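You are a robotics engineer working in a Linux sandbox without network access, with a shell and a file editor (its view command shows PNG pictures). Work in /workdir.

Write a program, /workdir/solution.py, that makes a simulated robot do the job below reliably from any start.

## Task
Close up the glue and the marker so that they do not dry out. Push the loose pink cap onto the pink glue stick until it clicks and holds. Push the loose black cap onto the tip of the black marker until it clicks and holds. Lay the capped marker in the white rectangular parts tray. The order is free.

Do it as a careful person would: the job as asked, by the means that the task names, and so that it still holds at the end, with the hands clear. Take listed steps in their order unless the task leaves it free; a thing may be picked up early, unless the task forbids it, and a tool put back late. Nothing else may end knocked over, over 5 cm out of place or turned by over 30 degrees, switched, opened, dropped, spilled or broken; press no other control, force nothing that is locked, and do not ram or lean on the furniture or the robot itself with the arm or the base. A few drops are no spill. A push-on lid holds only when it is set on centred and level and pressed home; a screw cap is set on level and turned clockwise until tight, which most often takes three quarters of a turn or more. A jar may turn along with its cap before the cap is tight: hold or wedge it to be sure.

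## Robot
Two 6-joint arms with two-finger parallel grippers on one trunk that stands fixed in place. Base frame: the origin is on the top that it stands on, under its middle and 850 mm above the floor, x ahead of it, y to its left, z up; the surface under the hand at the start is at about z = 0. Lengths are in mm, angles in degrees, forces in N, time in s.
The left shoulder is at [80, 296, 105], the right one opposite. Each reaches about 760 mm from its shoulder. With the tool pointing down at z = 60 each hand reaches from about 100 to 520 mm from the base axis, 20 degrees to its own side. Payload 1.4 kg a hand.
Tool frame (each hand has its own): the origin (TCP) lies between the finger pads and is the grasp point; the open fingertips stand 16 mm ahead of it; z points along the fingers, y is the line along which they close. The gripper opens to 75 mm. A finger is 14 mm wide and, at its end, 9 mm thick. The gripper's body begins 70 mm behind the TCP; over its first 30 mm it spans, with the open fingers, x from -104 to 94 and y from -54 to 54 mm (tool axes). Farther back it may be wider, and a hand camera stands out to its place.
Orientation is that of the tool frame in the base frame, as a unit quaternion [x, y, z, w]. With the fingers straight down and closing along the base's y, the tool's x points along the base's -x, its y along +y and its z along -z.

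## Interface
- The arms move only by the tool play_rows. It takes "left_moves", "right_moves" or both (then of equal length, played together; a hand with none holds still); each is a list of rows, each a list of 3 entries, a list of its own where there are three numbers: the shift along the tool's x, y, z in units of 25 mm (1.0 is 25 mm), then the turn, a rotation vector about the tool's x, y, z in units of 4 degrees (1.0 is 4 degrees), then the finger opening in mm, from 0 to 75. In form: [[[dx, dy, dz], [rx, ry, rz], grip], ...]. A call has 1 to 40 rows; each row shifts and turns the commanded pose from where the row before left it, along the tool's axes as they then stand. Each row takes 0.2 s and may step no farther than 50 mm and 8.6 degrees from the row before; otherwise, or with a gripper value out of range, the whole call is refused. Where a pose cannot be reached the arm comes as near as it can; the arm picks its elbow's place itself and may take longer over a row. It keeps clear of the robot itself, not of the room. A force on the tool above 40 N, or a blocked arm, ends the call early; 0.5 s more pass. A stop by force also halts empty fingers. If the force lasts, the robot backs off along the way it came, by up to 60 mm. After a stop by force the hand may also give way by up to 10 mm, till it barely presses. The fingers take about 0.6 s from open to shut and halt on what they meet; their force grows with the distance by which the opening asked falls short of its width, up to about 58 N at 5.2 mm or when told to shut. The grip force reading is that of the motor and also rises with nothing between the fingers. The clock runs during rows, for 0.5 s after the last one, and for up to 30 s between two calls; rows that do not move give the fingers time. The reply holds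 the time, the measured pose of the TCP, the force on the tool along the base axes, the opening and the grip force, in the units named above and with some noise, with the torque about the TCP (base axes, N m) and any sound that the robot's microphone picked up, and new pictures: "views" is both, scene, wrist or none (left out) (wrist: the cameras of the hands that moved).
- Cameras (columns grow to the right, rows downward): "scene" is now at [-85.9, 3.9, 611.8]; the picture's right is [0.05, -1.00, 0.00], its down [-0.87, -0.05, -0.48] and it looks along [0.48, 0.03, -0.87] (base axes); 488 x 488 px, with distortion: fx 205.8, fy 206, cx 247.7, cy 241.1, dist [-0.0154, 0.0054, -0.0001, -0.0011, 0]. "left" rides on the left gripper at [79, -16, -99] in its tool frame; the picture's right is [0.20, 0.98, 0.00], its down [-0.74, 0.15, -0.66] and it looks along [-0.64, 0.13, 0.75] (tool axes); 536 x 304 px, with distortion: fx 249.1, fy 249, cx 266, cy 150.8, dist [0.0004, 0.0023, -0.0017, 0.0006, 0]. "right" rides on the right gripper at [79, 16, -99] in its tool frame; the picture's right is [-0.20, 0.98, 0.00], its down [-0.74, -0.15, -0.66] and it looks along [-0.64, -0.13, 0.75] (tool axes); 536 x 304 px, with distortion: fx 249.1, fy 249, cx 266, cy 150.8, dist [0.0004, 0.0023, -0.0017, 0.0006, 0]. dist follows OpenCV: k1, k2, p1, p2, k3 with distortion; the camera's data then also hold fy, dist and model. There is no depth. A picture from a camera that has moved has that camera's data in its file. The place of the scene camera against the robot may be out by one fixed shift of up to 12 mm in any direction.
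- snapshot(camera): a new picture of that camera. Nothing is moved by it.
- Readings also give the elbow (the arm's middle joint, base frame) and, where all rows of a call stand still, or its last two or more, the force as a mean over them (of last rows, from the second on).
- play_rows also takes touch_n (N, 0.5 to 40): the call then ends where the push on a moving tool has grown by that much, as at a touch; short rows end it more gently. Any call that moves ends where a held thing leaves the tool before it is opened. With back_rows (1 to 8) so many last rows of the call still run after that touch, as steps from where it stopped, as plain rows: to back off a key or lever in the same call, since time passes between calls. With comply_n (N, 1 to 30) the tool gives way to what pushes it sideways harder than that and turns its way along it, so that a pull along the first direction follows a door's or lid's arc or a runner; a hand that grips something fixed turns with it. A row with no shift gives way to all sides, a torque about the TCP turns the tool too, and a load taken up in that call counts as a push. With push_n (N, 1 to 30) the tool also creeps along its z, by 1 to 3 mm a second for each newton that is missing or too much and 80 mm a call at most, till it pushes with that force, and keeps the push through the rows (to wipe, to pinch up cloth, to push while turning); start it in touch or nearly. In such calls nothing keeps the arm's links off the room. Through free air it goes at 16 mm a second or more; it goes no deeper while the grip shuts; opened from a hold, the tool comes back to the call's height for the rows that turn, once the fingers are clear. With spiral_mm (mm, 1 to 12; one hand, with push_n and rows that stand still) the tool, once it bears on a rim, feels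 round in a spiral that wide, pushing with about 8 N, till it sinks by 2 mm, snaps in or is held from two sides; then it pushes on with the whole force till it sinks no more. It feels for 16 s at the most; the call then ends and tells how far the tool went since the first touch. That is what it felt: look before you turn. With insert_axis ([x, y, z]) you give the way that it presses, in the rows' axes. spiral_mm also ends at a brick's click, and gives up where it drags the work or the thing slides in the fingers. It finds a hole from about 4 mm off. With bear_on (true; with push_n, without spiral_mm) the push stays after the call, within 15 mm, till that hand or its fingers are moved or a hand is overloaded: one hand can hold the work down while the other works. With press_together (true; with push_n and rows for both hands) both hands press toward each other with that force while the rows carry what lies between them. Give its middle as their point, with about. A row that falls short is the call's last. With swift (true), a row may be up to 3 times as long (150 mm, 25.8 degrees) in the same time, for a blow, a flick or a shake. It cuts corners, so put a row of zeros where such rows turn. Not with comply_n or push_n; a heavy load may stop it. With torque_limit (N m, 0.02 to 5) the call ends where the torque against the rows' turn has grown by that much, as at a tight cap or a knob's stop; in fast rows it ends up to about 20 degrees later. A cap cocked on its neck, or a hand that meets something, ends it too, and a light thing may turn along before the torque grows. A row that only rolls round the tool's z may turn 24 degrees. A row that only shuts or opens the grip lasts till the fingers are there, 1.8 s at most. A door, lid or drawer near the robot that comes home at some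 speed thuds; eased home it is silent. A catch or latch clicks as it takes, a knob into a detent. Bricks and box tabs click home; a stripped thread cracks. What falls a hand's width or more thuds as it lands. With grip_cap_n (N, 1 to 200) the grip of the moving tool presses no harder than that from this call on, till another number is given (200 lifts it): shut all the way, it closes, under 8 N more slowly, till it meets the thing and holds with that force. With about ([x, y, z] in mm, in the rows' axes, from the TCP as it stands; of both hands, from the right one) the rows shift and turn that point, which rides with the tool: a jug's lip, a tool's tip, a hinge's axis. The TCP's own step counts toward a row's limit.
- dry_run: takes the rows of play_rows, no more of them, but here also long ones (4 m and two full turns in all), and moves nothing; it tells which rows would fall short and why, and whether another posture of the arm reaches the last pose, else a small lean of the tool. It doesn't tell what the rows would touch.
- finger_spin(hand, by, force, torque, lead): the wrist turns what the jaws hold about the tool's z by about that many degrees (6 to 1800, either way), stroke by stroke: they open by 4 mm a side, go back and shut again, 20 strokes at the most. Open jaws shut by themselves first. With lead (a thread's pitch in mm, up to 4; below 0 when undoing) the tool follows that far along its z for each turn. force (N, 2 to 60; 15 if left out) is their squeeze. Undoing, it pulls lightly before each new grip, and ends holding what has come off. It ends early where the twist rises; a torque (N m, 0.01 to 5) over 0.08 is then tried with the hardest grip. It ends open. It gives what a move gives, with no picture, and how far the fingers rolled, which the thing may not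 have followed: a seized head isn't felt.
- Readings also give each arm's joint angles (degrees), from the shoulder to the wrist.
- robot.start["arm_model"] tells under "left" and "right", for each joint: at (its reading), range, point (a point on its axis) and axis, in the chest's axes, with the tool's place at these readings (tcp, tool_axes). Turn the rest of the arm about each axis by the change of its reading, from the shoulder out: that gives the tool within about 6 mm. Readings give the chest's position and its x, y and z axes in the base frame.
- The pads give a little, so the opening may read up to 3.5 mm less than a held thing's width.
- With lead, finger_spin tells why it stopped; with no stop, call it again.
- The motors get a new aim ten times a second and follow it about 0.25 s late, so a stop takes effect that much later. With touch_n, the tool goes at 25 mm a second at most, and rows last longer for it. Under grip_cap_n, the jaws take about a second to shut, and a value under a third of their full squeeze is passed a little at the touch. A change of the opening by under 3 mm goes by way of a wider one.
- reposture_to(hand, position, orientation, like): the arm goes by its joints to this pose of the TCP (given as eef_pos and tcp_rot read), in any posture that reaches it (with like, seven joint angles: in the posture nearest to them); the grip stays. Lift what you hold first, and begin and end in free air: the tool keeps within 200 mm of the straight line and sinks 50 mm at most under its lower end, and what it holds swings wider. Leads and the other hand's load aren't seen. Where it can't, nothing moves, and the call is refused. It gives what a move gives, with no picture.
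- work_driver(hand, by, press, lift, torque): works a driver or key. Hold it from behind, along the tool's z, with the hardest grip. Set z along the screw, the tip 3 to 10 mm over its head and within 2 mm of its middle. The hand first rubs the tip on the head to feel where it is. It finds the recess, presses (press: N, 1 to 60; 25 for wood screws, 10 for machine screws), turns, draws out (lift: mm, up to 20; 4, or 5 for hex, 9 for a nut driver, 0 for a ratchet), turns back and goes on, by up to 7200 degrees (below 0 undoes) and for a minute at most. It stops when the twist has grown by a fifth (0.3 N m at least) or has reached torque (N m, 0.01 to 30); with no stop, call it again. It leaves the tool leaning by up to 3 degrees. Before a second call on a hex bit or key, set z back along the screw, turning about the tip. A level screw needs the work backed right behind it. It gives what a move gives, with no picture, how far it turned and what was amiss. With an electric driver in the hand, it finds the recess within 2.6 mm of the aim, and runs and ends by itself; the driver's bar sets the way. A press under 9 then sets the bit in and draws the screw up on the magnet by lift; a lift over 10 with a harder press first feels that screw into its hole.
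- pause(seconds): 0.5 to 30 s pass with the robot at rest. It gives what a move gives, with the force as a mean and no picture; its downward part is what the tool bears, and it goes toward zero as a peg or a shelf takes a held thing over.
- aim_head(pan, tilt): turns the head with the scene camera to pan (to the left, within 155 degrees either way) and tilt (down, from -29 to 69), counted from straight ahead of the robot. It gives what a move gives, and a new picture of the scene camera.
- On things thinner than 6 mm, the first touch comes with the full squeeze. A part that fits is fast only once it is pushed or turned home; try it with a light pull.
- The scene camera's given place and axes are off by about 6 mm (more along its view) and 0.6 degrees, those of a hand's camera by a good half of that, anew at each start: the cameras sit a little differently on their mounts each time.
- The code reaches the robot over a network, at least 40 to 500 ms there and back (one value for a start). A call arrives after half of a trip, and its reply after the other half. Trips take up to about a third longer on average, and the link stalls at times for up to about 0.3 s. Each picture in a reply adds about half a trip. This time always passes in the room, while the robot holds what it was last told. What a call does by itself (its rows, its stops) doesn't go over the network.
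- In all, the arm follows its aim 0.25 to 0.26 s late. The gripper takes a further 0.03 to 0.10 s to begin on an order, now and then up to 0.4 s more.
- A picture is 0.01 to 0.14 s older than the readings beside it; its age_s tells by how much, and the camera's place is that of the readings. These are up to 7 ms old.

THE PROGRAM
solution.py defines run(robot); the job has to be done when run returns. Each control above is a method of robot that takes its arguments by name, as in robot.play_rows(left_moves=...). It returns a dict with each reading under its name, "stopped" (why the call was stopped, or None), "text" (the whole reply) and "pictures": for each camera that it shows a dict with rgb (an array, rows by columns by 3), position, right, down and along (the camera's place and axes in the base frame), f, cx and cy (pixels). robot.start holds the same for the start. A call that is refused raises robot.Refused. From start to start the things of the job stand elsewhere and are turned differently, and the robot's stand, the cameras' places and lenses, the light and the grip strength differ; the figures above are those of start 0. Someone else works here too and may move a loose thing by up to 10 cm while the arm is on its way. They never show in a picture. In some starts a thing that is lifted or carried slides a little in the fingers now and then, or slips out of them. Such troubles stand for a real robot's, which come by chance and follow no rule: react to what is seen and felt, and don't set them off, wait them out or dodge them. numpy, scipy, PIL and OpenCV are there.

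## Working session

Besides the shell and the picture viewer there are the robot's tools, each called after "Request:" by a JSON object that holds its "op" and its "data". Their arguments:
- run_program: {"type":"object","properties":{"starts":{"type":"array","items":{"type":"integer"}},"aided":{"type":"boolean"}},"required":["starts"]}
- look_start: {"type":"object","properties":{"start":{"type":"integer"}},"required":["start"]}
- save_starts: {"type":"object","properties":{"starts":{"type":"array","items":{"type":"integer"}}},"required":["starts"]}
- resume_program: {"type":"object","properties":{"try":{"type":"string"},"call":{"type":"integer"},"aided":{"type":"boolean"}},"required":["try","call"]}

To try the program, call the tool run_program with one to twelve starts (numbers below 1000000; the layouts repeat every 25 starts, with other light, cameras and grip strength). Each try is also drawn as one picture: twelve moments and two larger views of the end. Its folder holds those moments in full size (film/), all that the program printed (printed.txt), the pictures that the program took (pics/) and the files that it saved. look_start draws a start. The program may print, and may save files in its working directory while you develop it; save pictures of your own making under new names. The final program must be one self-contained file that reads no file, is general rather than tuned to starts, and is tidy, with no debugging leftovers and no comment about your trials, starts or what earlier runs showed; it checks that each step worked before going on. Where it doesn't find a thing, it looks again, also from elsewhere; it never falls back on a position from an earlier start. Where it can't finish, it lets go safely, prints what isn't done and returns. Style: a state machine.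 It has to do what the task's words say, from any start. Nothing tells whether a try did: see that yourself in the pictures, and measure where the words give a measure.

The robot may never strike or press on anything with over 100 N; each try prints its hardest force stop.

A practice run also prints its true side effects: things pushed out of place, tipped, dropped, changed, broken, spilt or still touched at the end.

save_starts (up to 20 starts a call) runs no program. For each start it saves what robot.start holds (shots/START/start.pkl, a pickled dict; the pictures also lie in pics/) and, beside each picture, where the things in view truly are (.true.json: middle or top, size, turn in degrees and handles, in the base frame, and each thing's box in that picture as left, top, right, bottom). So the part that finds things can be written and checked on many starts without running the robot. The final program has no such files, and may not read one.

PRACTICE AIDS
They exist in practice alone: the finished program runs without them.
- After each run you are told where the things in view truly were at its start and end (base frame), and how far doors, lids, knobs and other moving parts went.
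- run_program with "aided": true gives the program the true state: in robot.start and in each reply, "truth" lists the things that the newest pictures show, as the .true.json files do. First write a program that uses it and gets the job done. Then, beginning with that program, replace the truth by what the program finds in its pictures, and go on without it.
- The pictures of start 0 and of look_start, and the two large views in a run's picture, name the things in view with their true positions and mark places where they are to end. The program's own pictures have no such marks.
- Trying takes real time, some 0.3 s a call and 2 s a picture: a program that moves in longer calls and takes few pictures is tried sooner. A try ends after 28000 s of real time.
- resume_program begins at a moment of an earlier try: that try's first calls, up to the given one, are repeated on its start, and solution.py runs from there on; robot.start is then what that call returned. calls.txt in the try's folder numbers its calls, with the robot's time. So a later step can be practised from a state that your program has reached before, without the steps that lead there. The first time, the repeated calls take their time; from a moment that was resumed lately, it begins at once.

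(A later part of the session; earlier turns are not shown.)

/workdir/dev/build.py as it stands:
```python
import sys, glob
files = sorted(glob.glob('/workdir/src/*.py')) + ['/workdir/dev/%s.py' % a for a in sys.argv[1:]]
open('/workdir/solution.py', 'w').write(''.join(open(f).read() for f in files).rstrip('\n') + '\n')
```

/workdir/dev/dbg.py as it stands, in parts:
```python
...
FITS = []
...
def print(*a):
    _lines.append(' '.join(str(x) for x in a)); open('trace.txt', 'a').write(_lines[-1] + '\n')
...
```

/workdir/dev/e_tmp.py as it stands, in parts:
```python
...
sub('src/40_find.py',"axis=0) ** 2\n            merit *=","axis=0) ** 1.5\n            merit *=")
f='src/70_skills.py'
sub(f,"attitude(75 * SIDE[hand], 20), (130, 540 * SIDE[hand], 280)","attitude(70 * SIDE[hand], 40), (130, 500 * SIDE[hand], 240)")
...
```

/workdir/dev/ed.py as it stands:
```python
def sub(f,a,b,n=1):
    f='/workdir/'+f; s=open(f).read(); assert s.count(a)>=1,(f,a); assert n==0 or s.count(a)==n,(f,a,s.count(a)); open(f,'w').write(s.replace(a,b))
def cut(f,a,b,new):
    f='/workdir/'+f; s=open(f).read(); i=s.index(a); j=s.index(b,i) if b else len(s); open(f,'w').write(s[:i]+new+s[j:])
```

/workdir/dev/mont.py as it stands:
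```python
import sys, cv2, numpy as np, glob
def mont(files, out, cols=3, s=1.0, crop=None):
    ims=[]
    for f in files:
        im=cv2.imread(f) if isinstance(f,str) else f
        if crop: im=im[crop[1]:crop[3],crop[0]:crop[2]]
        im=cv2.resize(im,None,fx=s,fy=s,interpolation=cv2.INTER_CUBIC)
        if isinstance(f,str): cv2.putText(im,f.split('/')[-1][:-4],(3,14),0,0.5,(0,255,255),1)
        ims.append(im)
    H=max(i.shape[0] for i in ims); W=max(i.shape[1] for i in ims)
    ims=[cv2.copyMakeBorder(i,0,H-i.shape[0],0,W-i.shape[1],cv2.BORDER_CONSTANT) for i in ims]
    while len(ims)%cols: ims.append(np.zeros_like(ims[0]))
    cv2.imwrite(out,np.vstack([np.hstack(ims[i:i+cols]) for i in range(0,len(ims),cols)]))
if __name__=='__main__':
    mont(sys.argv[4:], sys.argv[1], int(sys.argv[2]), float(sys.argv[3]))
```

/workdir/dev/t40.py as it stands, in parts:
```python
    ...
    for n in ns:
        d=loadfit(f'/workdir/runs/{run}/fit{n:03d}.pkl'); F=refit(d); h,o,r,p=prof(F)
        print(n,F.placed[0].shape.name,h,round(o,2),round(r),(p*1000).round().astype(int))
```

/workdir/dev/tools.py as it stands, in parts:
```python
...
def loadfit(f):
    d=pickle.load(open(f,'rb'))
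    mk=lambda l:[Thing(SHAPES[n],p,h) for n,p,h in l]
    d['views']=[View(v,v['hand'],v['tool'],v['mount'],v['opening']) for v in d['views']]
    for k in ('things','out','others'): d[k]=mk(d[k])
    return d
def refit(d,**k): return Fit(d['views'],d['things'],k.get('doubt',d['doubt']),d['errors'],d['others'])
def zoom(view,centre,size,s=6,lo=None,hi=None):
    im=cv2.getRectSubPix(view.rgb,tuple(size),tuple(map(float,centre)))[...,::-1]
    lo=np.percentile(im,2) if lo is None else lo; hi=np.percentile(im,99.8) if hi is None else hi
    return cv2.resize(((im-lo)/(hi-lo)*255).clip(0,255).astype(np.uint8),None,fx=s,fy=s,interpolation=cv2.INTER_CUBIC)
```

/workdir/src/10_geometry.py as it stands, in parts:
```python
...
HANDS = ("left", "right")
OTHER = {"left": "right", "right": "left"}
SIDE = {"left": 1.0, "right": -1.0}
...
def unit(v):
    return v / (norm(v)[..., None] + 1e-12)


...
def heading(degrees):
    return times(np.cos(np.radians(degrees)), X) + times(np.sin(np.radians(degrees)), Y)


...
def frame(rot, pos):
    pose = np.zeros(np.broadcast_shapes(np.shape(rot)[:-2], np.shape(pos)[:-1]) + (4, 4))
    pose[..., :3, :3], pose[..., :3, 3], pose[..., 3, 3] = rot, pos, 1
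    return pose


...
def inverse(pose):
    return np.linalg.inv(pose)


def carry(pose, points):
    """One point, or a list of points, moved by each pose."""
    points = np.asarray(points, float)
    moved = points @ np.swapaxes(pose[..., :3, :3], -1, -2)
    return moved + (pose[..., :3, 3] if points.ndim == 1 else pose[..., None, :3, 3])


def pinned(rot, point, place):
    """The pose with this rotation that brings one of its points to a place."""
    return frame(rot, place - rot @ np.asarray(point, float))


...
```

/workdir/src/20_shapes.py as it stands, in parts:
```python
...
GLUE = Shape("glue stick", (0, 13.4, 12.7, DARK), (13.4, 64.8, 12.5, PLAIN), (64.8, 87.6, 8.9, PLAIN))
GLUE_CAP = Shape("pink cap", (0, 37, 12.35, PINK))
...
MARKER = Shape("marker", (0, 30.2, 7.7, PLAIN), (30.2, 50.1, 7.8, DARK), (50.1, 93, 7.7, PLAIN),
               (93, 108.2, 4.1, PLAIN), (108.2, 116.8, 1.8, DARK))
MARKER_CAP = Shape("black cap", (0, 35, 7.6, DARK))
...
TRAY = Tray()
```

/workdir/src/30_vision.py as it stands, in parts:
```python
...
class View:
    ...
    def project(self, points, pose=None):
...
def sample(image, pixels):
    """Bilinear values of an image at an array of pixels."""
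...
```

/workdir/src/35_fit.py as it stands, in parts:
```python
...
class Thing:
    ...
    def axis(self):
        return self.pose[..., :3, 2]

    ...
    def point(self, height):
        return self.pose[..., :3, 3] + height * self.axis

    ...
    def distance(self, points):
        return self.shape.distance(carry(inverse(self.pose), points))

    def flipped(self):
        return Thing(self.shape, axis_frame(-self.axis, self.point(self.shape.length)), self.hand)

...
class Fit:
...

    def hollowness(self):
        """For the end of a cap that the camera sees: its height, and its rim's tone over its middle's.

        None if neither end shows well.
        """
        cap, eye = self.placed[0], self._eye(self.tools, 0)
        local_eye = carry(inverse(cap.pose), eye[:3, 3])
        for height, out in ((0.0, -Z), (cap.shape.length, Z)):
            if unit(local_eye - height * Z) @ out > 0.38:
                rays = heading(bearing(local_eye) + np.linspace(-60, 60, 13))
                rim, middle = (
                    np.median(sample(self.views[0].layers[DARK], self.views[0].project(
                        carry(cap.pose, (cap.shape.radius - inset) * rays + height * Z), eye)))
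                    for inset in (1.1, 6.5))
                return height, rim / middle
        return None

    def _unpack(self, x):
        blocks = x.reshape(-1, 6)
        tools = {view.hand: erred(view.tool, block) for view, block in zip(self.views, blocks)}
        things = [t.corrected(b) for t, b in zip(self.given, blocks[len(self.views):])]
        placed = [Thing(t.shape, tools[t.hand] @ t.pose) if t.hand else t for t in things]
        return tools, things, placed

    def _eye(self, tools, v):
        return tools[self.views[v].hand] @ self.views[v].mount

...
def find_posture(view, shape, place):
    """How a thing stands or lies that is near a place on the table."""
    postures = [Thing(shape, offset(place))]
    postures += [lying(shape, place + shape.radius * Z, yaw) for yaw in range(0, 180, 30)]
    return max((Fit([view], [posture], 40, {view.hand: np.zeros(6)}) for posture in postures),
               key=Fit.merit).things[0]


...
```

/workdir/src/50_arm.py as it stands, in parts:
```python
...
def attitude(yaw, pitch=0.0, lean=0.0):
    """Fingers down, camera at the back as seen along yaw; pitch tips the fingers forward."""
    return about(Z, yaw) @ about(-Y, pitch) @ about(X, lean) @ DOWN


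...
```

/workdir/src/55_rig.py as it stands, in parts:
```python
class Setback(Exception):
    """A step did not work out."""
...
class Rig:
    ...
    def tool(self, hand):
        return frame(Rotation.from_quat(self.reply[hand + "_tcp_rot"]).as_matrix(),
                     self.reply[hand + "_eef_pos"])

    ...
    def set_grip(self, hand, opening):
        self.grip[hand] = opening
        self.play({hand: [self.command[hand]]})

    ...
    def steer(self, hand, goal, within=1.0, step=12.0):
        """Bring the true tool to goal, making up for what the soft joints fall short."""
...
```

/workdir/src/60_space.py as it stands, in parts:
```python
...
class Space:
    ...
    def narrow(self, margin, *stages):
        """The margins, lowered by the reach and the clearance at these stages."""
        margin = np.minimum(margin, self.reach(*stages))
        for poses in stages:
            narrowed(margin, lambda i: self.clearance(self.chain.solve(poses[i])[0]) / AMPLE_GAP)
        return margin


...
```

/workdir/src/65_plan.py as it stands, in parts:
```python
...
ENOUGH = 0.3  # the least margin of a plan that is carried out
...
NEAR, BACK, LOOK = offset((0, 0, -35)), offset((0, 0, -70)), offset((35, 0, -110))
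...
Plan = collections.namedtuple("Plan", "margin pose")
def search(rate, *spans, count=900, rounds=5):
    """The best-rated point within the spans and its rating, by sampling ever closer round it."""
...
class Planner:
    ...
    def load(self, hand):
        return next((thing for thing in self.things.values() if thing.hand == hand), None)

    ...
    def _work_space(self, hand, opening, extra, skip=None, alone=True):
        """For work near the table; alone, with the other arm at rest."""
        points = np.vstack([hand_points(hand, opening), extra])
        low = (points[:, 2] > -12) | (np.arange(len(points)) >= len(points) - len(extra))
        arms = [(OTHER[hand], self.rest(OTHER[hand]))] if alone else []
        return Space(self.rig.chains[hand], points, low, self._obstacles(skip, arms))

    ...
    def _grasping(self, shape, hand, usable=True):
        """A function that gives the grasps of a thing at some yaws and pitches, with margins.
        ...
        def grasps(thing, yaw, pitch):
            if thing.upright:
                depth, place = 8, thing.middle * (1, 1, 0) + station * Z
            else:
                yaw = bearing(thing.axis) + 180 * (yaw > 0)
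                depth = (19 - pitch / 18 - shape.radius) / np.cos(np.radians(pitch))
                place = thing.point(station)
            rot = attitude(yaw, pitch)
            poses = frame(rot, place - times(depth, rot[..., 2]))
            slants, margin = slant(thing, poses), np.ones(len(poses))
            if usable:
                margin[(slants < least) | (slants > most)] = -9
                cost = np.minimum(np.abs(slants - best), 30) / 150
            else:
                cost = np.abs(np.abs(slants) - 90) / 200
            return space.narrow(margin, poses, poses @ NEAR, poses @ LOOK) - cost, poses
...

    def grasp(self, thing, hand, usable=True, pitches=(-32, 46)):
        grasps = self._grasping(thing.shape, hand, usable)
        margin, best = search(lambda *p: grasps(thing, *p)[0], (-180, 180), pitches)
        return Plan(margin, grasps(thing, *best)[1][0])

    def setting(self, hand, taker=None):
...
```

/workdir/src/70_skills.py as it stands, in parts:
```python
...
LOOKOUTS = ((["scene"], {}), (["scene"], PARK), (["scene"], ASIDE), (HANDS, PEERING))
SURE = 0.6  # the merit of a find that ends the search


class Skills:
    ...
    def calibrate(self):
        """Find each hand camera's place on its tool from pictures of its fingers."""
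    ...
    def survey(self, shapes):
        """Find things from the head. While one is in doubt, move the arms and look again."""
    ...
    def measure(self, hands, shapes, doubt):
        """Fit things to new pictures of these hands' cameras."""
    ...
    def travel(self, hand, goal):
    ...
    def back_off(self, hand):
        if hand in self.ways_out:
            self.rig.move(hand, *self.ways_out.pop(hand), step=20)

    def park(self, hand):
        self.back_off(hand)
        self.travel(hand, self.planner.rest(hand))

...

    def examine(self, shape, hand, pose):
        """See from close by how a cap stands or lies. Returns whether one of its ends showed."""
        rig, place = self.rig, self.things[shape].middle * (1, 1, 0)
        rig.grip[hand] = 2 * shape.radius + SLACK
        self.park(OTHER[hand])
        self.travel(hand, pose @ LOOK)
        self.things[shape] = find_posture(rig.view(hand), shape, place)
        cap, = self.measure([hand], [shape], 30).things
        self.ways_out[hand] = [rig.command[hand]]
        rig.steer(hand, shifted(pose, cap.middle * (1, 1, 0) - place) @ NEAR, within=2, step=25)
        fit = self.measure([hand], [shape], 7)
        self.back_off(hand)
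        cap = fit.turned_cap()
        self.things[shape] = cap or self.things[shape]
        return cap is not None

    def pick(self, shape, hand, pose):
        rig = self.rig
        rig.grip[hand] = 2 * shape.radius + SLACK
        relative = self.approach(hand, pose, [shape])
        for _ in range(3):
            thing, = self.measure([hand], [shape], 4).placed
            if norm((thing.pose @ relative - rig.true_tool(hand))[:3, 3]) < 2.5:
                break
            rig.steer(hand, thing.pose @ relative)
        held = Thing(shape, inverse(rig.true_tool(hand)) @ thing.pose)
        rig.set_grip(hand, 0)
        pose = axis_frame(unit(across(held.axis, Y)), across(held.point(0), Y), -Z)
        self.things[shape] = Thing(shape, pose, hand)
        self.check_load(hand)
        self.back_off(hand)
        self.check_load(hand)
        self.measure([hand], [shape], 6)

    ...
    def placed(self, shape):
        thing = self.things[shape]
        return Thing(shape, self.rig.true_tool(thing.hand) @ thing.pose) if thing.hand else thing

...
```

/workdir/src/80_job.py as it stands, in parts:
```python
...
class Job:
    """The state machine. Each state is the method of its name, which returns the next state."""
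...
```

View /tmp/a.png

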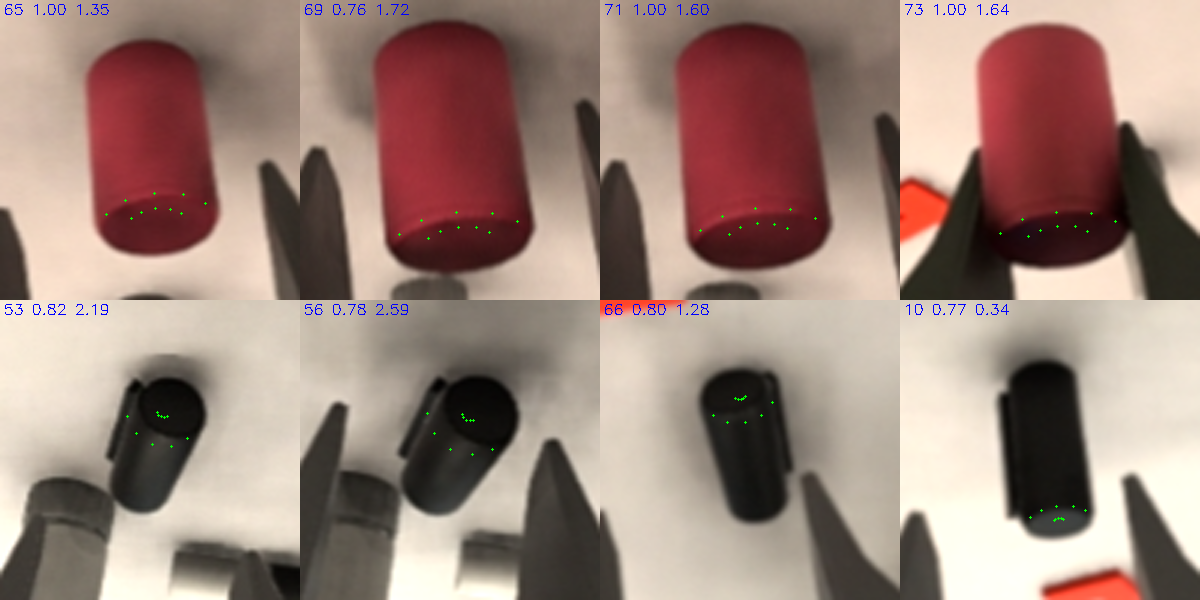

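```bash
cd /workdir/dev; cat > /tmp/e.py <<'EOF'
from ed import *
cut('src/35_fit.py','    def hollowness(self):','    def _unpack','''    def hollowness(self, height):
        """How much lighter than its middle the first thing's face at a height is all round."""
        view, cap = self.views[0], self.placed[0]
        tone = view.even[..., 0] - (cap.shape is GLUE_CAP) * view.even[..., 1]
        rays, ratios = heading(np.arange(0, 360, 10.0)), []
        for slide in np.arange(-4, 4.1, 0.5):
            rim, middle = (
                sample(tone, view.project(carry(cap.pose, radius * rays + (height + slide) * Z),
                                          self._eye(self.tools, 0)))
                for radius in (cap.shape.radius - 1.3, cap.shape.radius / 3))
            ratios.append(np.percentile(rim, 15) / max(np.median(middle), 0.01))
        return max(ratios)

''')
sub('src/65_plan.py','''    def grasp(self, thing, hand, usable=True, pitches=(-32, 46)):
        grasps = self._grasping(thing.shape, hand, usable)
        margin, best = search(lambda *p: grasps(thing, *p)[0], (-180, 180), pitches)
        return Plan(margin, grasps(thing, *best)[1][0])
''','''    def grasp(self, thing, hand, usable=True):
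        grasps = self._grasping(thing.shape, hand, usable)
        margin, best = search(lambda *p: grasps(thing, *p)[0], (-180, 180), (-32, 46))
        return Plan(margin, grasps(thing, *best)[1][0])

    def viewing(self, hand, point, outward, reach):
        """A tool pose at which the hand's camera faces a point from a side and a distance."""
        eye = self.rig.mounts[hand][:3, 3]
        aim = eye - reach * unit(eye)
        space = self._work_space(hand, 75, np.outer(np.linspace(0.3, 1, 6), eye))

        def viewings(yaw, pitch, lean):
            poses = pinned(attitude(yaw, pitch, lean), aim, point)
            rays = unit(carry(poses, eye) - point)
            tips = carry(poses, space.points)[..., 2].min(1)
            margin = np.min([rays @ outward / 0.3 - 1.4, rays[:, 2] / 0.2 - 1.5, tips / 12 - 1], axis=0)
            margin = space.narrow(margin.clip(None, 1), poses, poses @ BACK)
            return margin - np.abs(lean) / 300, poses

        margin, best = search(lambda *p: viewings(*p)[0], (-180, 180), (-20, 40), (-30, 30), count=2000)
        return Plan(margin, viewings(*best)[1][0])
''')
sub('src/65_plan.py','cost = np.abs(np.abs(slants) - 90) / 200','cost = np.abs(pitch - (28 if thing.upright else 5)) / 150')
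cut('src/70_skills.py','    def examine(self','    def pick(self','''    def _watch(self, point, outward, reach):
        """Bring an empty hand's camera to face a point. Returns that hand, or None."""
        free = [hand for hand in HANDS if not self.planner.load(hand)]
        plans = {hand: self.planner.viewing(hand, point, outward, reach) for hand in free}
        hand = max(plans, key=lambda hand: plans[hand].margin)
        if plans[hand].margin < ENOUGH:
            return None
        self.rig.grip[hand] = 75.0
        self.park(OTHER[hand])
        self.back_off(hand)
        self.travel(hand, plans[hand].pose @ BACK)
        self.ways_out[hand] = [self.rig.command[hand]]
        return hand

    def examine(self, shape):
        """See from close by how a cap stands or lies, and which of its ends is open."""
        place = self.things[shape].middle * (1, 1, 0)
        hand = self._watch(place, Z, 165)
        if not hand:
            raise Setback(f"the {shape.name} cannot be seen from close by")
        self.things[shape] = find_posture(self.rig.view(hand), shape, place)
        cap, = self.measure([hand], [shape], 30).things
        hollow = {}
        for height, outward in ((shape.length, cap.axis), (0.0, -cap.axis))[:2 - cap.upright]:
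            hand = self._watch(cap.point(height), outward, 170)
            if hand:
                self.measure([hand], [shape], 30)
                self.rig.steer(hand, self.rig.command[hand] @ inverse(BACK), within=3, step=25)
                hollow[height] = self.measure([hand], [shape], 8).hollowness(height)
                print("  hollow", len(FITS) - 1, height, round(hollow[height], 2))
        if not hollow:
            raise Setback(f"no end of the {shape.name} can be seen")
        if hollow.get(shape.length, HOLLOW) > hollow.get(0.0, HOLLOW):
            self.things[shape] = self.things[shape].flipped()

''')
sub('src/70_skills.py','SURE = 0.6  # the merit of a find that ends the search\n','SURE = 0.6  # the merit of a find that ends the search\nHOLLOW = 1.6  # the hollowness that parts a closed end from an open one\n')
EOF
PYTHONPATH=. python /tmp/e.py; cat > e8.py <<'EOF'

def run(robot):
    job = Job(robot); S = job.skills; rig = S.rig; P = job.planner
    rng = np.random.default_rng(int(abs(robot.start['left_eef_pos'][0]) * 10))
    S.calibrate(); S.survey([TRAY, GLUE, MARKER, GLUE_CAP, MARKER_CAP])
    for shape in (MARKER_CAP, GLUE_CAP, MARKER_CAP, MARKER_CAP):
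        try:
            p, hand = max(((P.grasp(S.things[shape], h, False), h) for h in HANDS), key=lambda e: e[0].margin)
            print('plan', shape.name, hand, round(p.margin, 2))
            if p.margin < .3: continue
            S.pick(shape, hand, p.pose)
            spots = rng.uniform((230, -80, 0), (330, 100, 0), (30, 3))
            spot = max(spots, key=lambda s: min(t.distance(s) for t in S.things.values() if not t.hand))
            S.park(OTHER[hand])
            S.travel(hand, frame(attitude(-30 * SIDE[hand], rng.uniform(0, 32), rng.uniform(-15, 15)), spot + Z * rng.uniform(70, 110)))
            print('drop from', rig.tool(hand)[:3, 3])
            rig.set_grip(hand, 60); del S.things[shape]; S.park(hand)
            S.survey([shape]); print('truth', [(t['centre'], t['size']) for t in robot.snapshot(camera='scene')['truth'] if t['name'] == {GLUE_CAP: 'glue cap', MARKER_CAP: 'marker cap'}[shape]])
            S.examine(shape); cap = S.things[shape]
            print('examined', shape.name, cap.middle.round(), cap.axis.round(1))
            for h in HANDS: S.park(h)
        except Setback as e:
            print('setback', e)
            try:
                for h in HANDS: S.park(h)
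                S.survey([s for s in (GLUE_CAP, MARKER_CAP)])
            except Setback as e: print('again', e); return
EOF
python build.py dbg e8
```

```text
(no output)
```

Request:
{"op": "run_program", "data": {"starts": [30,37,44,51], "aided": true}}

```text
start 30: the program ran to its end; ended at 256 s after 124 calls; force stops 1, the hardest at 40 N; side effects: none; picture: runs/022_start30/film.png
truly, at the start (base frame, mm): glue stick middle [182.0, -41.0, 44.0], turned -88.0 degrees; marker middle [290.0, 79.0, 8.0], turned 0.0 degrees; piece tray top [435.0, 108.0, 6.0], turned -142.0 degrees; cup lid middle [457.0, 340.0, 120.0], turned -100.0 degrees; lid stopper middle [438.0, 348.0, 132.0], turned to 0.0 degrees (shut 0.0, open 80.0); cup middle [452.0, 332.0, 76.0], turned -100.0 degrees; stepped puzzle piece middle [411.0, -212.0, 3.0], turned -174.0 degrees; marker cap middle [320.0, 141.0, 18.0], turned -90.0 degrees; puzzle tray middle [435.0, 108.0, 8.0], turned -142.0 degrees; suction tool middle [525.0, -408.0, 60.0], turned -152.0 degrees; puzzle tile middle [435.0, -159.0, 3.0], turned -84.0 degrees; lid stopper middle [555.0, 329.0, 132.0], turned to 0.0 degrees (shut 0.0, open 80.0); glue cap middle [270.0, -190.0, 19.0], turned -90.0 degrees; cup pallet middle [250.0, -405.0, 25.0], turned -90.0 degrees; cup lid middle [570.0, 343.0, 120.0], turned -54.0 degrees; cup middle [573.0, 334.0, 76.0], turned -54.0 degrees
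truly, at the end (base frame, mm): glue stick middle [181.0, -41.0, 44.0], turned -88.0 degrees; marker middle [282.0, 173.0, 8.0], turned 1.0 degrees; piece tray top [435.0, 108.0, 6.0], turned -142.0 degrees; glue cap middle [253.0, -40.0, 12.0], turned -30.0 degrees; marker cap middle [212.0, -331.0, 39.0], turned 58.0 degrees; L-shaped puzzle piece middle [399.0, -114.0, 3.0], turned -172.0 degrees; coffee spoon middle [445.0, 293.0, 93.0], turned -111.0 degrees; stepped puzzle piece middle [411.0, -212.0, 3.0], turned -174.0 degrees; puzzle tile middle [435.0, -159.0, 3.0], turned -84.0 degrees; lid stopper middle [438.0, 348.0, 132.0], turned to 0.0 degrees (shut 0.0, open 80.0); puzzle tray middle [435.0, 108.0, 8.0], turned -142.0 degrees; cup lid middle [457.0, 340.0, 120.0], turned -100.0 degrees; cup pallet middle [250.0, -405.0, 25.0], turned -90.0 degrees; cup middle [452.0, 332.0, 76.0], turned -100.0 degrees; cup lid middle [451.0, 444.0, 120.0], turned 141.0 degrees; lid stopper middle [555.0, 329.0, 132.0], turned to 0.0 degrees (shut 0.0, open 80.0)
truly, parts that move: lid stopper turns from 0 (shut) to 80 (open) degrees: 0 at the start, 0 to 0 on the way, 0 at the end; lid stopper turns from 0 (shut) to 80 (open) degrees: 0 at the start, 0 to 0 on the way, 0 at the end; lid stopper turns from 0 (shut) to 80 (open) degrees: 0 at the start, 0 to 0 on the way, 0 at the end; lid stopper turns from 0 (shut) to 80 (open) degrees: 0 at the start, 0 to 0 on the way, 0 at the end

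start 37: the program ran to its end; ended at 322 s after 131 calls; force stops 0; side effects: none; picture: runs/022_start37/film.png
truly, at the start (base frame, mm): glue stick middle [315.0, -115.0, 44.0], turned 44.0 degrees; marker middle [290.0, 129.0, 8.0], turned 0.0 degrees; piece tray top [506.0, 93.0, 4.0], turned 123.0 degrees; coffee spoon middle [445.0, 343.0, 93.0], turned -111.0 degrees; marker cap middle [320.0, 191.0, 18.0], turned -90.0 degrees; suction tool middle [525.0, -358.0, 60.0], turned -152.0 degrees; cup lid middle [457.0, 390.0, 120.0], turned -100.0 degrees; lid stopper middle [438.0, 398.0, 132.0], turned to 0.0 degrees (shut 0.0, open 80.0); stepped puzzle piece middle [411.0, -162.0, 3.0], turned -174.0 degrees; cup middle [452.0, 382.0, 76.0], turned -100.0 degrees; cup pallet middle [250.0, -355.0, 25.0], turned -90.0 degrees; puzzle tray middle [506.0, 93.0, 6.0], turned 123.0 degrees; lid stopper middle [555.0, 379.0, 132.0], turned to 0.0 degrees (shut 0.0, open 80.0); puzzle tile middle [435.0, -109.0, 3.0], turned -84.0 degrees; glue cap middle [270.0, -140.0, 19.0], turned -90.0 degrees; coffee spoon middle [596.0, 352.0, 93.0], turned -67.0 degrees
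truly, at the end (base frame, mm): glue stick middle [315.0, -115.0, 44.0], turned 44.0 degrees; marker middle [290.0, 129.0, 8.0], turned 0.0 degrees; piece tray top [506.0, 93.0, 4.0], turned 123.0 degrees; cup pallet middle [250.0, -355.0, 25.0], turned -90.0 degrees; lid stopper middle [438.0, 398.0, 132.0], turned to 0.0 degrees (shut 0.0, open 80.0); coffee spoon middle [445.0, 343.0, 93.0], turned -111.0 degrees; cup lid middle [457.0, 390.0, 120.0], turned -100.0 degrees; cup middle [452.0, 382.0, 76.0], turned -100.0 degrees; cup lid middle [451.0, 494.0, 120.0], turned 141.0 degrees; lid stopper middle [460.0, 513.0, 132.0], turned to 0.0 degrees (shut 0.0, open 80.0); stepped puzzle piece middle [411.0, -162.0, 3.0], turned -174.0 degrees; suction tool middle [525.0, -358.0, 60.0], turned -152.0 degrees; marker cap middle [307.0, 53.0, 7.0], turned -27.0 degrees; lid stopper middle [555.0, 379.0, 132.0], turned to 0.0 degrees (shut 0.0, open 80.0); cup pallet middle [510.0, 444.0, 26.0], turned -90.0 degrees; puzzle tile middle [435.0, -109.0, 3.0], turned -84.0 degrees
truly, parts that move: lid stopper turns from 0 (shut) to 80 (open) degrees: 0 at the start, 0 to 0 on the way, 0 at the end; lid stopper turns from 0 (shut) to 80 (open) degrees: 0 at the start, 0 to 0 on the way, 0 at the end; lid stopper turns from 0 (shut) to 80 (open) degrees: 0 at the start, 0 to 0 on the way, 0 at the end; lid stopper turns from 0 (shut) to 80 (open) degrees: 0 at the start, 0 to 0 on the way, 0 at the end

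start 44: the program ran to its end; ended at 407 s after 159 calls; force stops 0; side effects: none; picture: runs/022_start44/film.png
truly, at the start (base frame, mm): glue stick middle [309.0, -183.0, 44.0], turned 3.0 degrees; marker middle [290.0, 129.0, 8.0], turned 0.0 degrees; piece tray top [407.0, 51.0, 6.0], turned -138.0 degrees; coffee spoon middle [445.0, 343.0, 93.0], turned -111.0 degrees; marker cap middle [320.0, 191.0, 18.0], turned -90.0 degrees; suction tool middle [525.0, -358.0, 60.0], turned -152.0 degrees; cup lid middle [457.0, 390.0, 120.0], turned -100.0 degrees; stepped puzzle piece middle [411.0, -162.0, 3.0], turned -174.0 degrees; lid stopper middle [438.0, 398.0, 132.0], turned to 0.0 degrees (shut 0.0, open 80.0); cup middle [452.0, 382.0, 76.0], turned -100.0 degrees; cup pallet middle [250.0, -355.0, 25.0], turned -90.0 degrees; puzzle tray middle [407.0, 51.0, 8.0], turned -138.0 degrees; lid stopper middle [555.0, 379.0, 132.0], turned to 0.0 degrees (shut 0.0, open 80.0); puzzle tile middle [435.0, -109.0, 3.0], turned -84.0 degrees; glue cap middle [270.0, -140.0, 19.0], turned -90.0 degrees; coffee spoon middle [596.0, 352.0, 93.0], turned -67.0 degrees
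truly, at the end (base frame, mm): glue stick middle [309.0, -183.0, 44.0], turned 3.0 degrees; marker middle [288.0, 129.0, 8.0], turned 0.0 degrees; piece tray top [407.0, 51.0, 6.0], turned -137.0 degrees; cup pallet middle [250.0, -355.0, 25.0], turned -90.0 degrees; coffee spoon middle [445.0, 343.0, 93.0], turned -111.0 degrees; lid stopper middle [438.0, 398.0, 132.0], turned to 0.0 degrees (shut 0.0, open 80.0); cup lid middle [457.0, 390.0, 120.0], turned -100.0 degrees; cup middle [452.0, 382.0, 76.0], turned -100.0 degrees; cup lid middle [451.0, 494.0, 120.0], turned 141.0 degrees; lid stopper middle [460.0, 513.0, 132.0], turned to 0.0 degrees (shut 0.0, open 80.0); stepped puzzle piece middle [411.0, -162.0, 3.0], turned -174.0 degrees; glue cap middle [328.0, -74.0, 12.0], turned 2.0 degrees; suction tool middle [525.0, -358.0, 60.0], turned -152.0 degrees; marker cap middle [305.0, 53.0, 8.0], turned -7.0 degrees; lid stopper middle [555.0, 379.0, 132.0], turned to 0.0 degrees (shut 0.0, open 80.0); cup pallet middle [510.0, 444.0, 26.0], turned -90.0 degrees
truly, parts that move: lid stopper turns from 0 (shut) to 80 (open) degrees: 0 at the start, 0 to 0 on the way, 0 at the end; lid stopper turns from 0 (shut) to 80 (open) degrees: 0 at the start, 0 to 0 on the way, 0 at the end; lid stopper turns from 0 (shut) to 80 (open) degrees: 0 at the start, 0 to 0 on the way, 0 at the end; lid stopper turns from 0 (shut) to 80 (open) degrees: 0 at the start, 0 to 0 on the way, 0 at the end

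start 51: the program ran to its end; ended at 156 s after 78 calls; force stops 0; side effects: none; picture: runs/022_start51/film.png
truly, at the start (base frame, mm): glue stick middle [197.0, 53.0, 44.0], turned -48.0 degrees; marker middle [290.0, 179.0, 8.0], turned 0.0 degrees; piece tray top [538.0, 108.0, 4.0], turned 159.0 degrees; coffee spoon middle [445.0, 393.0, 93.0], turned -111.0 degrees; suction tool middle [525.0, -308.0, 60.0], turned -152.0 degrees; marker cap middle [320.0, 241.0, 18.0], turned -90.0 degrees; cup lid middle [457.0, 440.0, 120.0], turned -100.0 degrees; lid stopper middle [438.0, 448.0, 132.0], turned to 0.0 degrees (shut 0.0, open 80.0); cup middle [452.0, 432.0, 76.0], turned -100.0 degrees; cup pallet middle [250.0, -305.0, 25.0], turned -90.0 degrees; lid stopper middle [555.0, 429.0, 132.0], turned to 0.0 degrees (shut 0.0, open 80.0); cup lid middle [570.0, 443.0, 120.0], turned -54.0 degrees; stepped puzzle piece middle [411.0, -112.0, 3.0], turned -174.0 degrees; coffee spoon middle [596.0, 402.0, 93.0], turned -67.0 degrees; cup middle [573.0, 434.0, 76.0], turned -54.0 degrees; cup pallet middle [510.0, 494.0, 26.0], turned -90.0 degrees
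truly, at the end (base frame, mm): glue stick middle [197.0, 53.0, 44.0], turned -48.0 degrees; marker middle [180.0, 188.0, 8.0], turned -39.0 degrees; piece tray top [538.0, 108.0, 4.0], turned 159.0 degrees; cup pallet middle [250.0, -305.0, 25.0], turned -90.0 degrees; coffee spoon middle [445.0, 393.0, 93.0], turned -111.0 degrees; lid stopper middle [438.0, 448.0, 132.0], turned to 0.0 degrees (shut 0.0, open 80.0); cup lid middle [457.0, 440.0, 120.0], turned -100.0 degrees; cup middle [452.0, 432.0, 76.0], turned -100.0 degrees; marker cap middle [320.0, 108.0, 7.0], turned 107.0 degrees; glue cap middle [199.0, -60.0, 12.0], turned -100.0 degrees; cup lid middle [451.0, 544.0, 120.0], turned 141.0 degrees; suction tool middle [525.0, -308.0, 60.0], turned -152.0 degrees; stepped puzzle piece middle [411.0, -112.0, 3.0], turned -174.0 degrees; lid stopper middle [460.0, 563.0, 132.0], turned to 0.0 degrees (shut 0.0, open 80.0); lid stopper middle [555.0, 429.0, 132.0], turned to 0.0 degrees (shut 0.0, open 80.0); cup pallet middle [510.0, 494.0, 26.0], turned -90.0 degrees
truly, parts that move: lid stopper turns from 0 (shut) to 80 (open) degrees: 0 at the start, 0 to 0 on the way, 0 at the end; lid stopper turns from 0 (shut) to 80 (open) degrees: 0 at the start, 0 to 0 on the way, 0 at the end; lid stopper turns from 0 (shut) to 80 (open) degrees: 0 at the start, 0 to 0 on the way, 0 at the end; lid stopper turns from 0 (shut) to 80 (open) degrees: 0 at the start, 0 to 0 on the way, 0 at the end
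```

```bash
cd /workdir/dev; for s in 30 37 44 51; do echo == $s; grep -v '^  fit\|^mount' ../runs/022_start$s/trace.txt | cut -c1-230; done
```

```text
== 30
  found scene [('tray', 1.05, [420.0, 105.0, 6.0], [0.0, 0.0, 1.0]), ('pink cap', 0.98, [269.0, -194.0, 18.0], [0.0, 0.0, 1.0]), ('black cap', 0.96, [314.0, 136.0, 18.0], [0.0, 0.0, 1.0]), ('marker', 0.79, [282.0, 72.0, 8.0], [-0.
plan black cap left 0.76
drop from [314.2 -78.9  96.5]
  found scene [('black cap', 0.85, [315.0, -66.0, 18.0], [0.0, 0.0, 1.0])]
truth []
  hollow 14 35 1.01
  hollow 16 0.0 1.67
examined black cap [320. -70.   8.] [ 0.9 -0.4  0. ]
plan pink cap left 1.0
drop from [247.7 -63.9  77.9]
  found scene [('pink cap', 0.74, [255.0, -41.0, 18.0], [0.0, 0.0, 1.0])]
truth []
  hollow 31 37 1.36
  hollow 33 0.0 0.86
examined pink cap [251. -44.  12.] [-0.5 -0.9  0. ]
plan black cap right 0.97
  ! 208.2 stopped in row 1 (right hand): the force on the tool passed its limit at 40 N (the readings are from after the stop); the commanded pose is now the measured one []
setback a move ended early (stopped in row 1 (right hand): the force on the tool passed its limit at 40 N (the readings are from after the stop); the commanded pose is now the measured one)
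  found scene [('pink cap', 0.77, [246.0, -45.0, 12.0], [0.4, 0.9, 0.0]), ('black cap', 0.56, [271.0, 149.0, 18.0], [0.0, 0.0, 1.0])]
  found scene [('pink cap', 0.77, [246.0, -45.0, 12.0], [0.4, 0.9, 0.0]), ('black cap', 0.65, [271.0, 149.0, 18.0], [0.0, 0.0, 1.0])]
plan black cap right 1.0
  ! 223.8 None ['heard: thud']
setback the black cap is not where it was expected
  found scene [('pink cap', 0.77, [246.0, -45.0, 12.0], [0.4, 0.9, 0.0]), ('black cap', 0.4, [271.0, 149.0, 18.0], [0.0, 0.0, 1.0])]
  found scene [('pink cap', 0.77, [246.0, -45.0, 12.0], [0.4, 0.9, 0.0]), ('black cap', 0.5, [271.0, 149.0, 18.0], [0.0, 0.0, 1.0])]
  found scene [('pink cap', 0.77, [246.0, -45.0, 12.0], [0.4, 0.9, 0.0]), ('black cap', 0.5, [271.0, 149.0, 18.0], [0.0, 0.0, 1.0])]
  found left [('pink cap', 0.77, [246.0, -45.0, 12.0], [0.4, 0.9, 0.0]), ('black cap', 0.59, [286.0, 136.0, 18.0], [0.0, 0.0, 1.0])]
  found right [('pink cap', 0.77, [246.0, -45.0, 12.0], [0.4, 0.9, 0.0]), ('black cap', 0.7, [286.0, 136.0, 18.0], [0.0, 0.0, 1.0])]
== 37
  found scene [('tray', 1.06, [507.0, 99.0, 6.0], [0.0, 0.0, 1.0]), ('pink cap', 0.85, [280.0, -135.0, 18.0], [0.0, 0.0, 1.0]), ('black cap', 0.75, [328.0, 197.0, 18.0], [0.0, 0.0, 1.0]), ('glue stick', 0.73, [319.0, -108.0, 44.0]
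  found scene [('tray', 1.06, [507.0, 99.0, 6.0], [0.0, 0.0, 1.0]), ('pink cap', 0.85, [280.0, -135.0, 18.0], [0.0, 0.0, 1.0]), ('black cap', 0.75, [328.0, 197.0, 18.0], [0.0, 0.0, 1.0]), ('glue stick', 0.73, [319.0, -108.0, 44.0]
plan black cap right 1.0
drop from [261.1 -21.   87.6]
  found scene [('black cap', 0.81, [250.0, -23.0, 18.0], [0.0, 0.0, 1.0])]
truth []
  hollow 15 35 3.54
  hollow 17 0.0 1.29
examined black cap [245. -26.   8.] [-1. -0. -0.]
plan pink cap right 0.91
drop from [326.3   4.6 106.7]
  found scene [('pink cap', 0.7, [317.0, -8.0, 18.0], [0.0, 0.0, 1.0])]
truth []
  hollow 32 37 1.23
  hollow 34 0.0 0.89
examined pink cap [306. -12.  12.] [-0.3 -1.   0. ]
plan black cap right 0.98
drop from [232.9  26.5  86.2]
  found scene [('black cap', 0.68, [310.0, 56.0, 8.0], [-0.4, -0.9, -0.0])]
truth [([307.0, 53.0, 7.0], [19.0, 16.0, 35.0])]
  hollow 49 35 1.11
  hollow 51 0.0 2.03
examined black cap [305.  55.   8.] [0.4 0.9 0. ]
plan black cap right 0.12
== 44
  found scene [('tray', 1.05, [411.0, 51.0, 6.0], [0.0, 0.0, 1.0]), ('black cap', 0.83, [329.0, 189.0, 18.0], [0.0, 0.0, 1.0]), ('pink cap', 0.83, [281.0, -143.0, 18.0], [0.0, 0.0, 1.0]), ('glue stick', 0.71, [316.0, -182.0, 44.0]
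plan black cap left 1.0
drop from [250.5 -32.7  74.9]
  found scene [('black cap', 0.69, [267.0, 7.0, 8.0], [0.8, 0.6, 0.0])]
truth []
  hollow 19 35 1.12
  hollow 21 0.0 1.81
examined black cap [264.   6.   8.] [0.8 0.5 0. ]
plan pink cap left 1.0
drop from [306.2 -78.2  90.6]
  found scene [('pink cap', 0.66, [339.0, -80.0, 18.0], [0.0, 0.0, 1.0])]
truth [([328.0, -74.0, 12.0], [25.0, 25.0, 37.0])]
  hollow 36 37 0.87
  hollow 38 0.0 1.48
examined pink cap [330. -78.  12.] [ 0.  1. -0.]
plan black cap right 1.0
drop from [248.7 -24.1  95.7]
  found scene [('black cap', 0.66, [256.0, -26.0, 8.0], [0.7, 0.7, 0.0])]
truth []
setback the black cap is not where it was expected
  found scene [('black cap', 0.66, [255.0, -27.0, 8.0], [-0.7, -0.7, -0.0]), ('pink cap', 0.66, [331.0, -75.0, 12.0], [0.0, -1.0, 0.0])]
plan black cap right 1.0
drop from [230.4  -2.4  86.5]
  found scene [('black cap', 0.57, [312.0, 49.0, 8.0], [0.0, -1.0, 0.0])]
  found scene [('black cap', 0.66, [312.0, 49.0, 8.0], [0.0, -1.0, 0.0])]
truth [([305.0, 53.0, 8.0], [19.0, 16.0, 35.0])]
  hollow 83 35 1.47
  hollow 85 0.0 2.21
examined black cap [308.  49.   8.] [0.2 1.  0. ]
== 51
  found scene [('tray', 0.98, [549.0, 120.0, 6.0], [0.0, 0.0, 1.0]), ('pink cap', 0.92, [284.0, -79.0, 18.0], [0.0, 0.0, 1.0]), ('black cap', 0.77, [334.0, 256.0, 18.0], [0.0, 0.0, 1.0]), ('glue stick', 0.73, [207.0, 65.0, 44.0], 
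plan black cap left 1.0
drop from [308.2  17.7  88.1]
  found scene [('black cap', 0.7, [302.0, 2.0, 8.0], [0.8, 0.6, 0.0])]
truth []
setback the black cap cannot be seen from close by
  found scene [('pink cap', 1.02, [284.0, -79.0, 18.0], [0.0, 0.0, 1.0]), ('black cap', 0.8, [302.0, 2.0, 8.0], [0.8, 0.6, 0.0])]
plan pink cap right 1.0
drop from [328.7 -79.6 108.4]
  found scene [('pink cap', 0.88, [222.0, -52.0, 18.0], [0.0, 0.0, 1.0])]
truth [([199.0, -60.0, 12.0], [25.0, 25.0, 37.0])]
setback the pink cap cannot be seen from close by
  found scene [('pink cap', 0.98, [222.0, -52.0, 18.0], [0.0, 0.0, 1.0]), ('black cap', 0.8, [302.0, 3.0, 8.0], [0.8, 0.6, 0.0])]
plan black cap right 0.66
drop from [317.7  24.5 101.3]
  found scene [('black cap', 0.82, [326.0, 121.0, 18.0], [0.0, 0.0, 1.0])]
truth [([320.0, 108.0, 7.0], [19.0, 16.0, 35.0])]
setback the black cap cannot be seen from close by
  found scene [('pink cap', 0.98, [222.0, -52.0, 18.0], [0.0, 0.0, 1.0]), ('black cap', 0.92, [326.0, 121.0, 18.0], [0.0, 0.0, 1.0])]
plan black cap left 1.0
setback the black cap is not where it was expected
  found scene [('pink cap', 0.98, [222.0, -52.0, 18.0], [0.0, 0.0, 1.0]), ('black cap', 0.77, [328.0, 120.0, 8.0], [-0.9, -0.3, -0.0])]
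```

```bash
cd /workdir/dev; grep -n '' ../runs/022_start30/trace.txt | sed -n '44,62p' | cut -c1-200; cat > t39.py <<'EOF'
from tools import *
ims=[]
for a in sys.argv[1:]:
    run,n=a.split(':'); n=int(n)
    d=loadfit(f'/workdir/runs/{run}/fit{n:03d}.pkl'); F=refit(d); v=F.views[0]; t=F.placed[0]; eye=F._eye(F.tools,0)
    c=v.project(t.middle,eye); h=0 if carry(inverse(t.pose),eye[:3,3])[2]<17 else t.shape.length
    im=zoom(v,c,(70,70),4,0,110 if t.shape is MARKER_CAP else 240)
    cv2.putText(im,f'{n} {F.support[v.hand,0]:.2f} {F.hollowness(h):.2f}',(3,14),0,.5,(255,0,0)); ims.append(im)
while len(ims)%4: ims.append(0*ims[0])
cv2.imwrite('/tmp/a.png',np.vstack([np.hstack(ims[i:i+4]) for i in range(0,len(ims),4)]))
EOF
OMP_NUM_THREADS=1 python t39.py 022_start30:{14,16,31,33} 022_start37:{15,17,32,34,49,51} 022_start44:{19,21,36,38,83,85}
```

```text
44:  fit 29 ['pink cap'] 30 l0:1.00/76 l[ 3.6  6.4 -3.   0.5 -0.4 -0.2] 0.9s
45:  fit 30 ['pink cap'] 30 l0:1.00/76 l[ 5.5 10.2 -2.8 -0.4  0.4  0. ] 0.5s
46:  fit 31 ['pink cap'] 8 l0:1.00/76 l[ 4.2  4.8 -1.3 -0.1  0.1  0.1] 0.2s
47:  hollow 31 37 1.36
48:  fit 32 ['pink cap'] 30 r0:1.00/76 r[-1.1 -9.2  2.1  2.  -1.4 -0. ] 0.5s
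49:  fit 33 ['pink cap'] 8 r0:1.00/76 r[-0.5 -5.2  1.4  4.1 -2.3 -0.1] 0.1s
50:  hollow 33 0.0 0.86
51:examined pink cap [251. -44.  12.] [-0.5 -0.9  0. ]
52:plan black cap right 0.97
53:  fit 34 ['black cap'] 30 r0:1.00/60 r[-8.  -1.3  5.9 -1.4 -2.2 -0.3] 0.2s
54:  fit 35 ['black cap'] 7 r0:0.97/58 r[-3.9 -3.   2.9 -1.4 -3.   0. ] 0.1s
55:  fit 36 ['black cap'] 4 r0:0.88/53 r[-2.5 -2.   4.3 -0.7 -1.5  0. ] 0.1s
56:  fit 37 ['black cap'] 4 r0:0.88/53 r[-2.6 -0.8  5.4 -0.6 -1.3  0. ] 0.1s
57:  fit 38 ['black cap'] 4 r0:0.88/53 r[-1.5 -0.2  7.1 -0.7 -1.6  0. ] 0.1s
58:  ! 208.2 stopped in row 1 (right hand): the force on the tool passed its limit at 40 N (the readings are from after the stop); the commanded pose is now the measured one []
59:setback a move ended early (stopped in row 1 (right hand): the force on the tool passed its limit at 40 N (the readings are from after the stop); the commanded pose is now the measured one)
60:  found scene [('pink cap', 0.77, [246.0, -45.0, 12.0], [0.4, 0.9, 0.0]), ('black cap', 0.56, [271.0, 149.0, 18.0], [0.0, 0.0, 1.0])]
61:  found scene [('pink cap', 0.77, [246.0, -45.0, 12.0], [0.4, 0.9, 0.0]), ('black cap', 0.65, [271.0, 149.0, 18.0], [0.0, 0.0, 1.0])]
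62:plan black cap right 1.0
```

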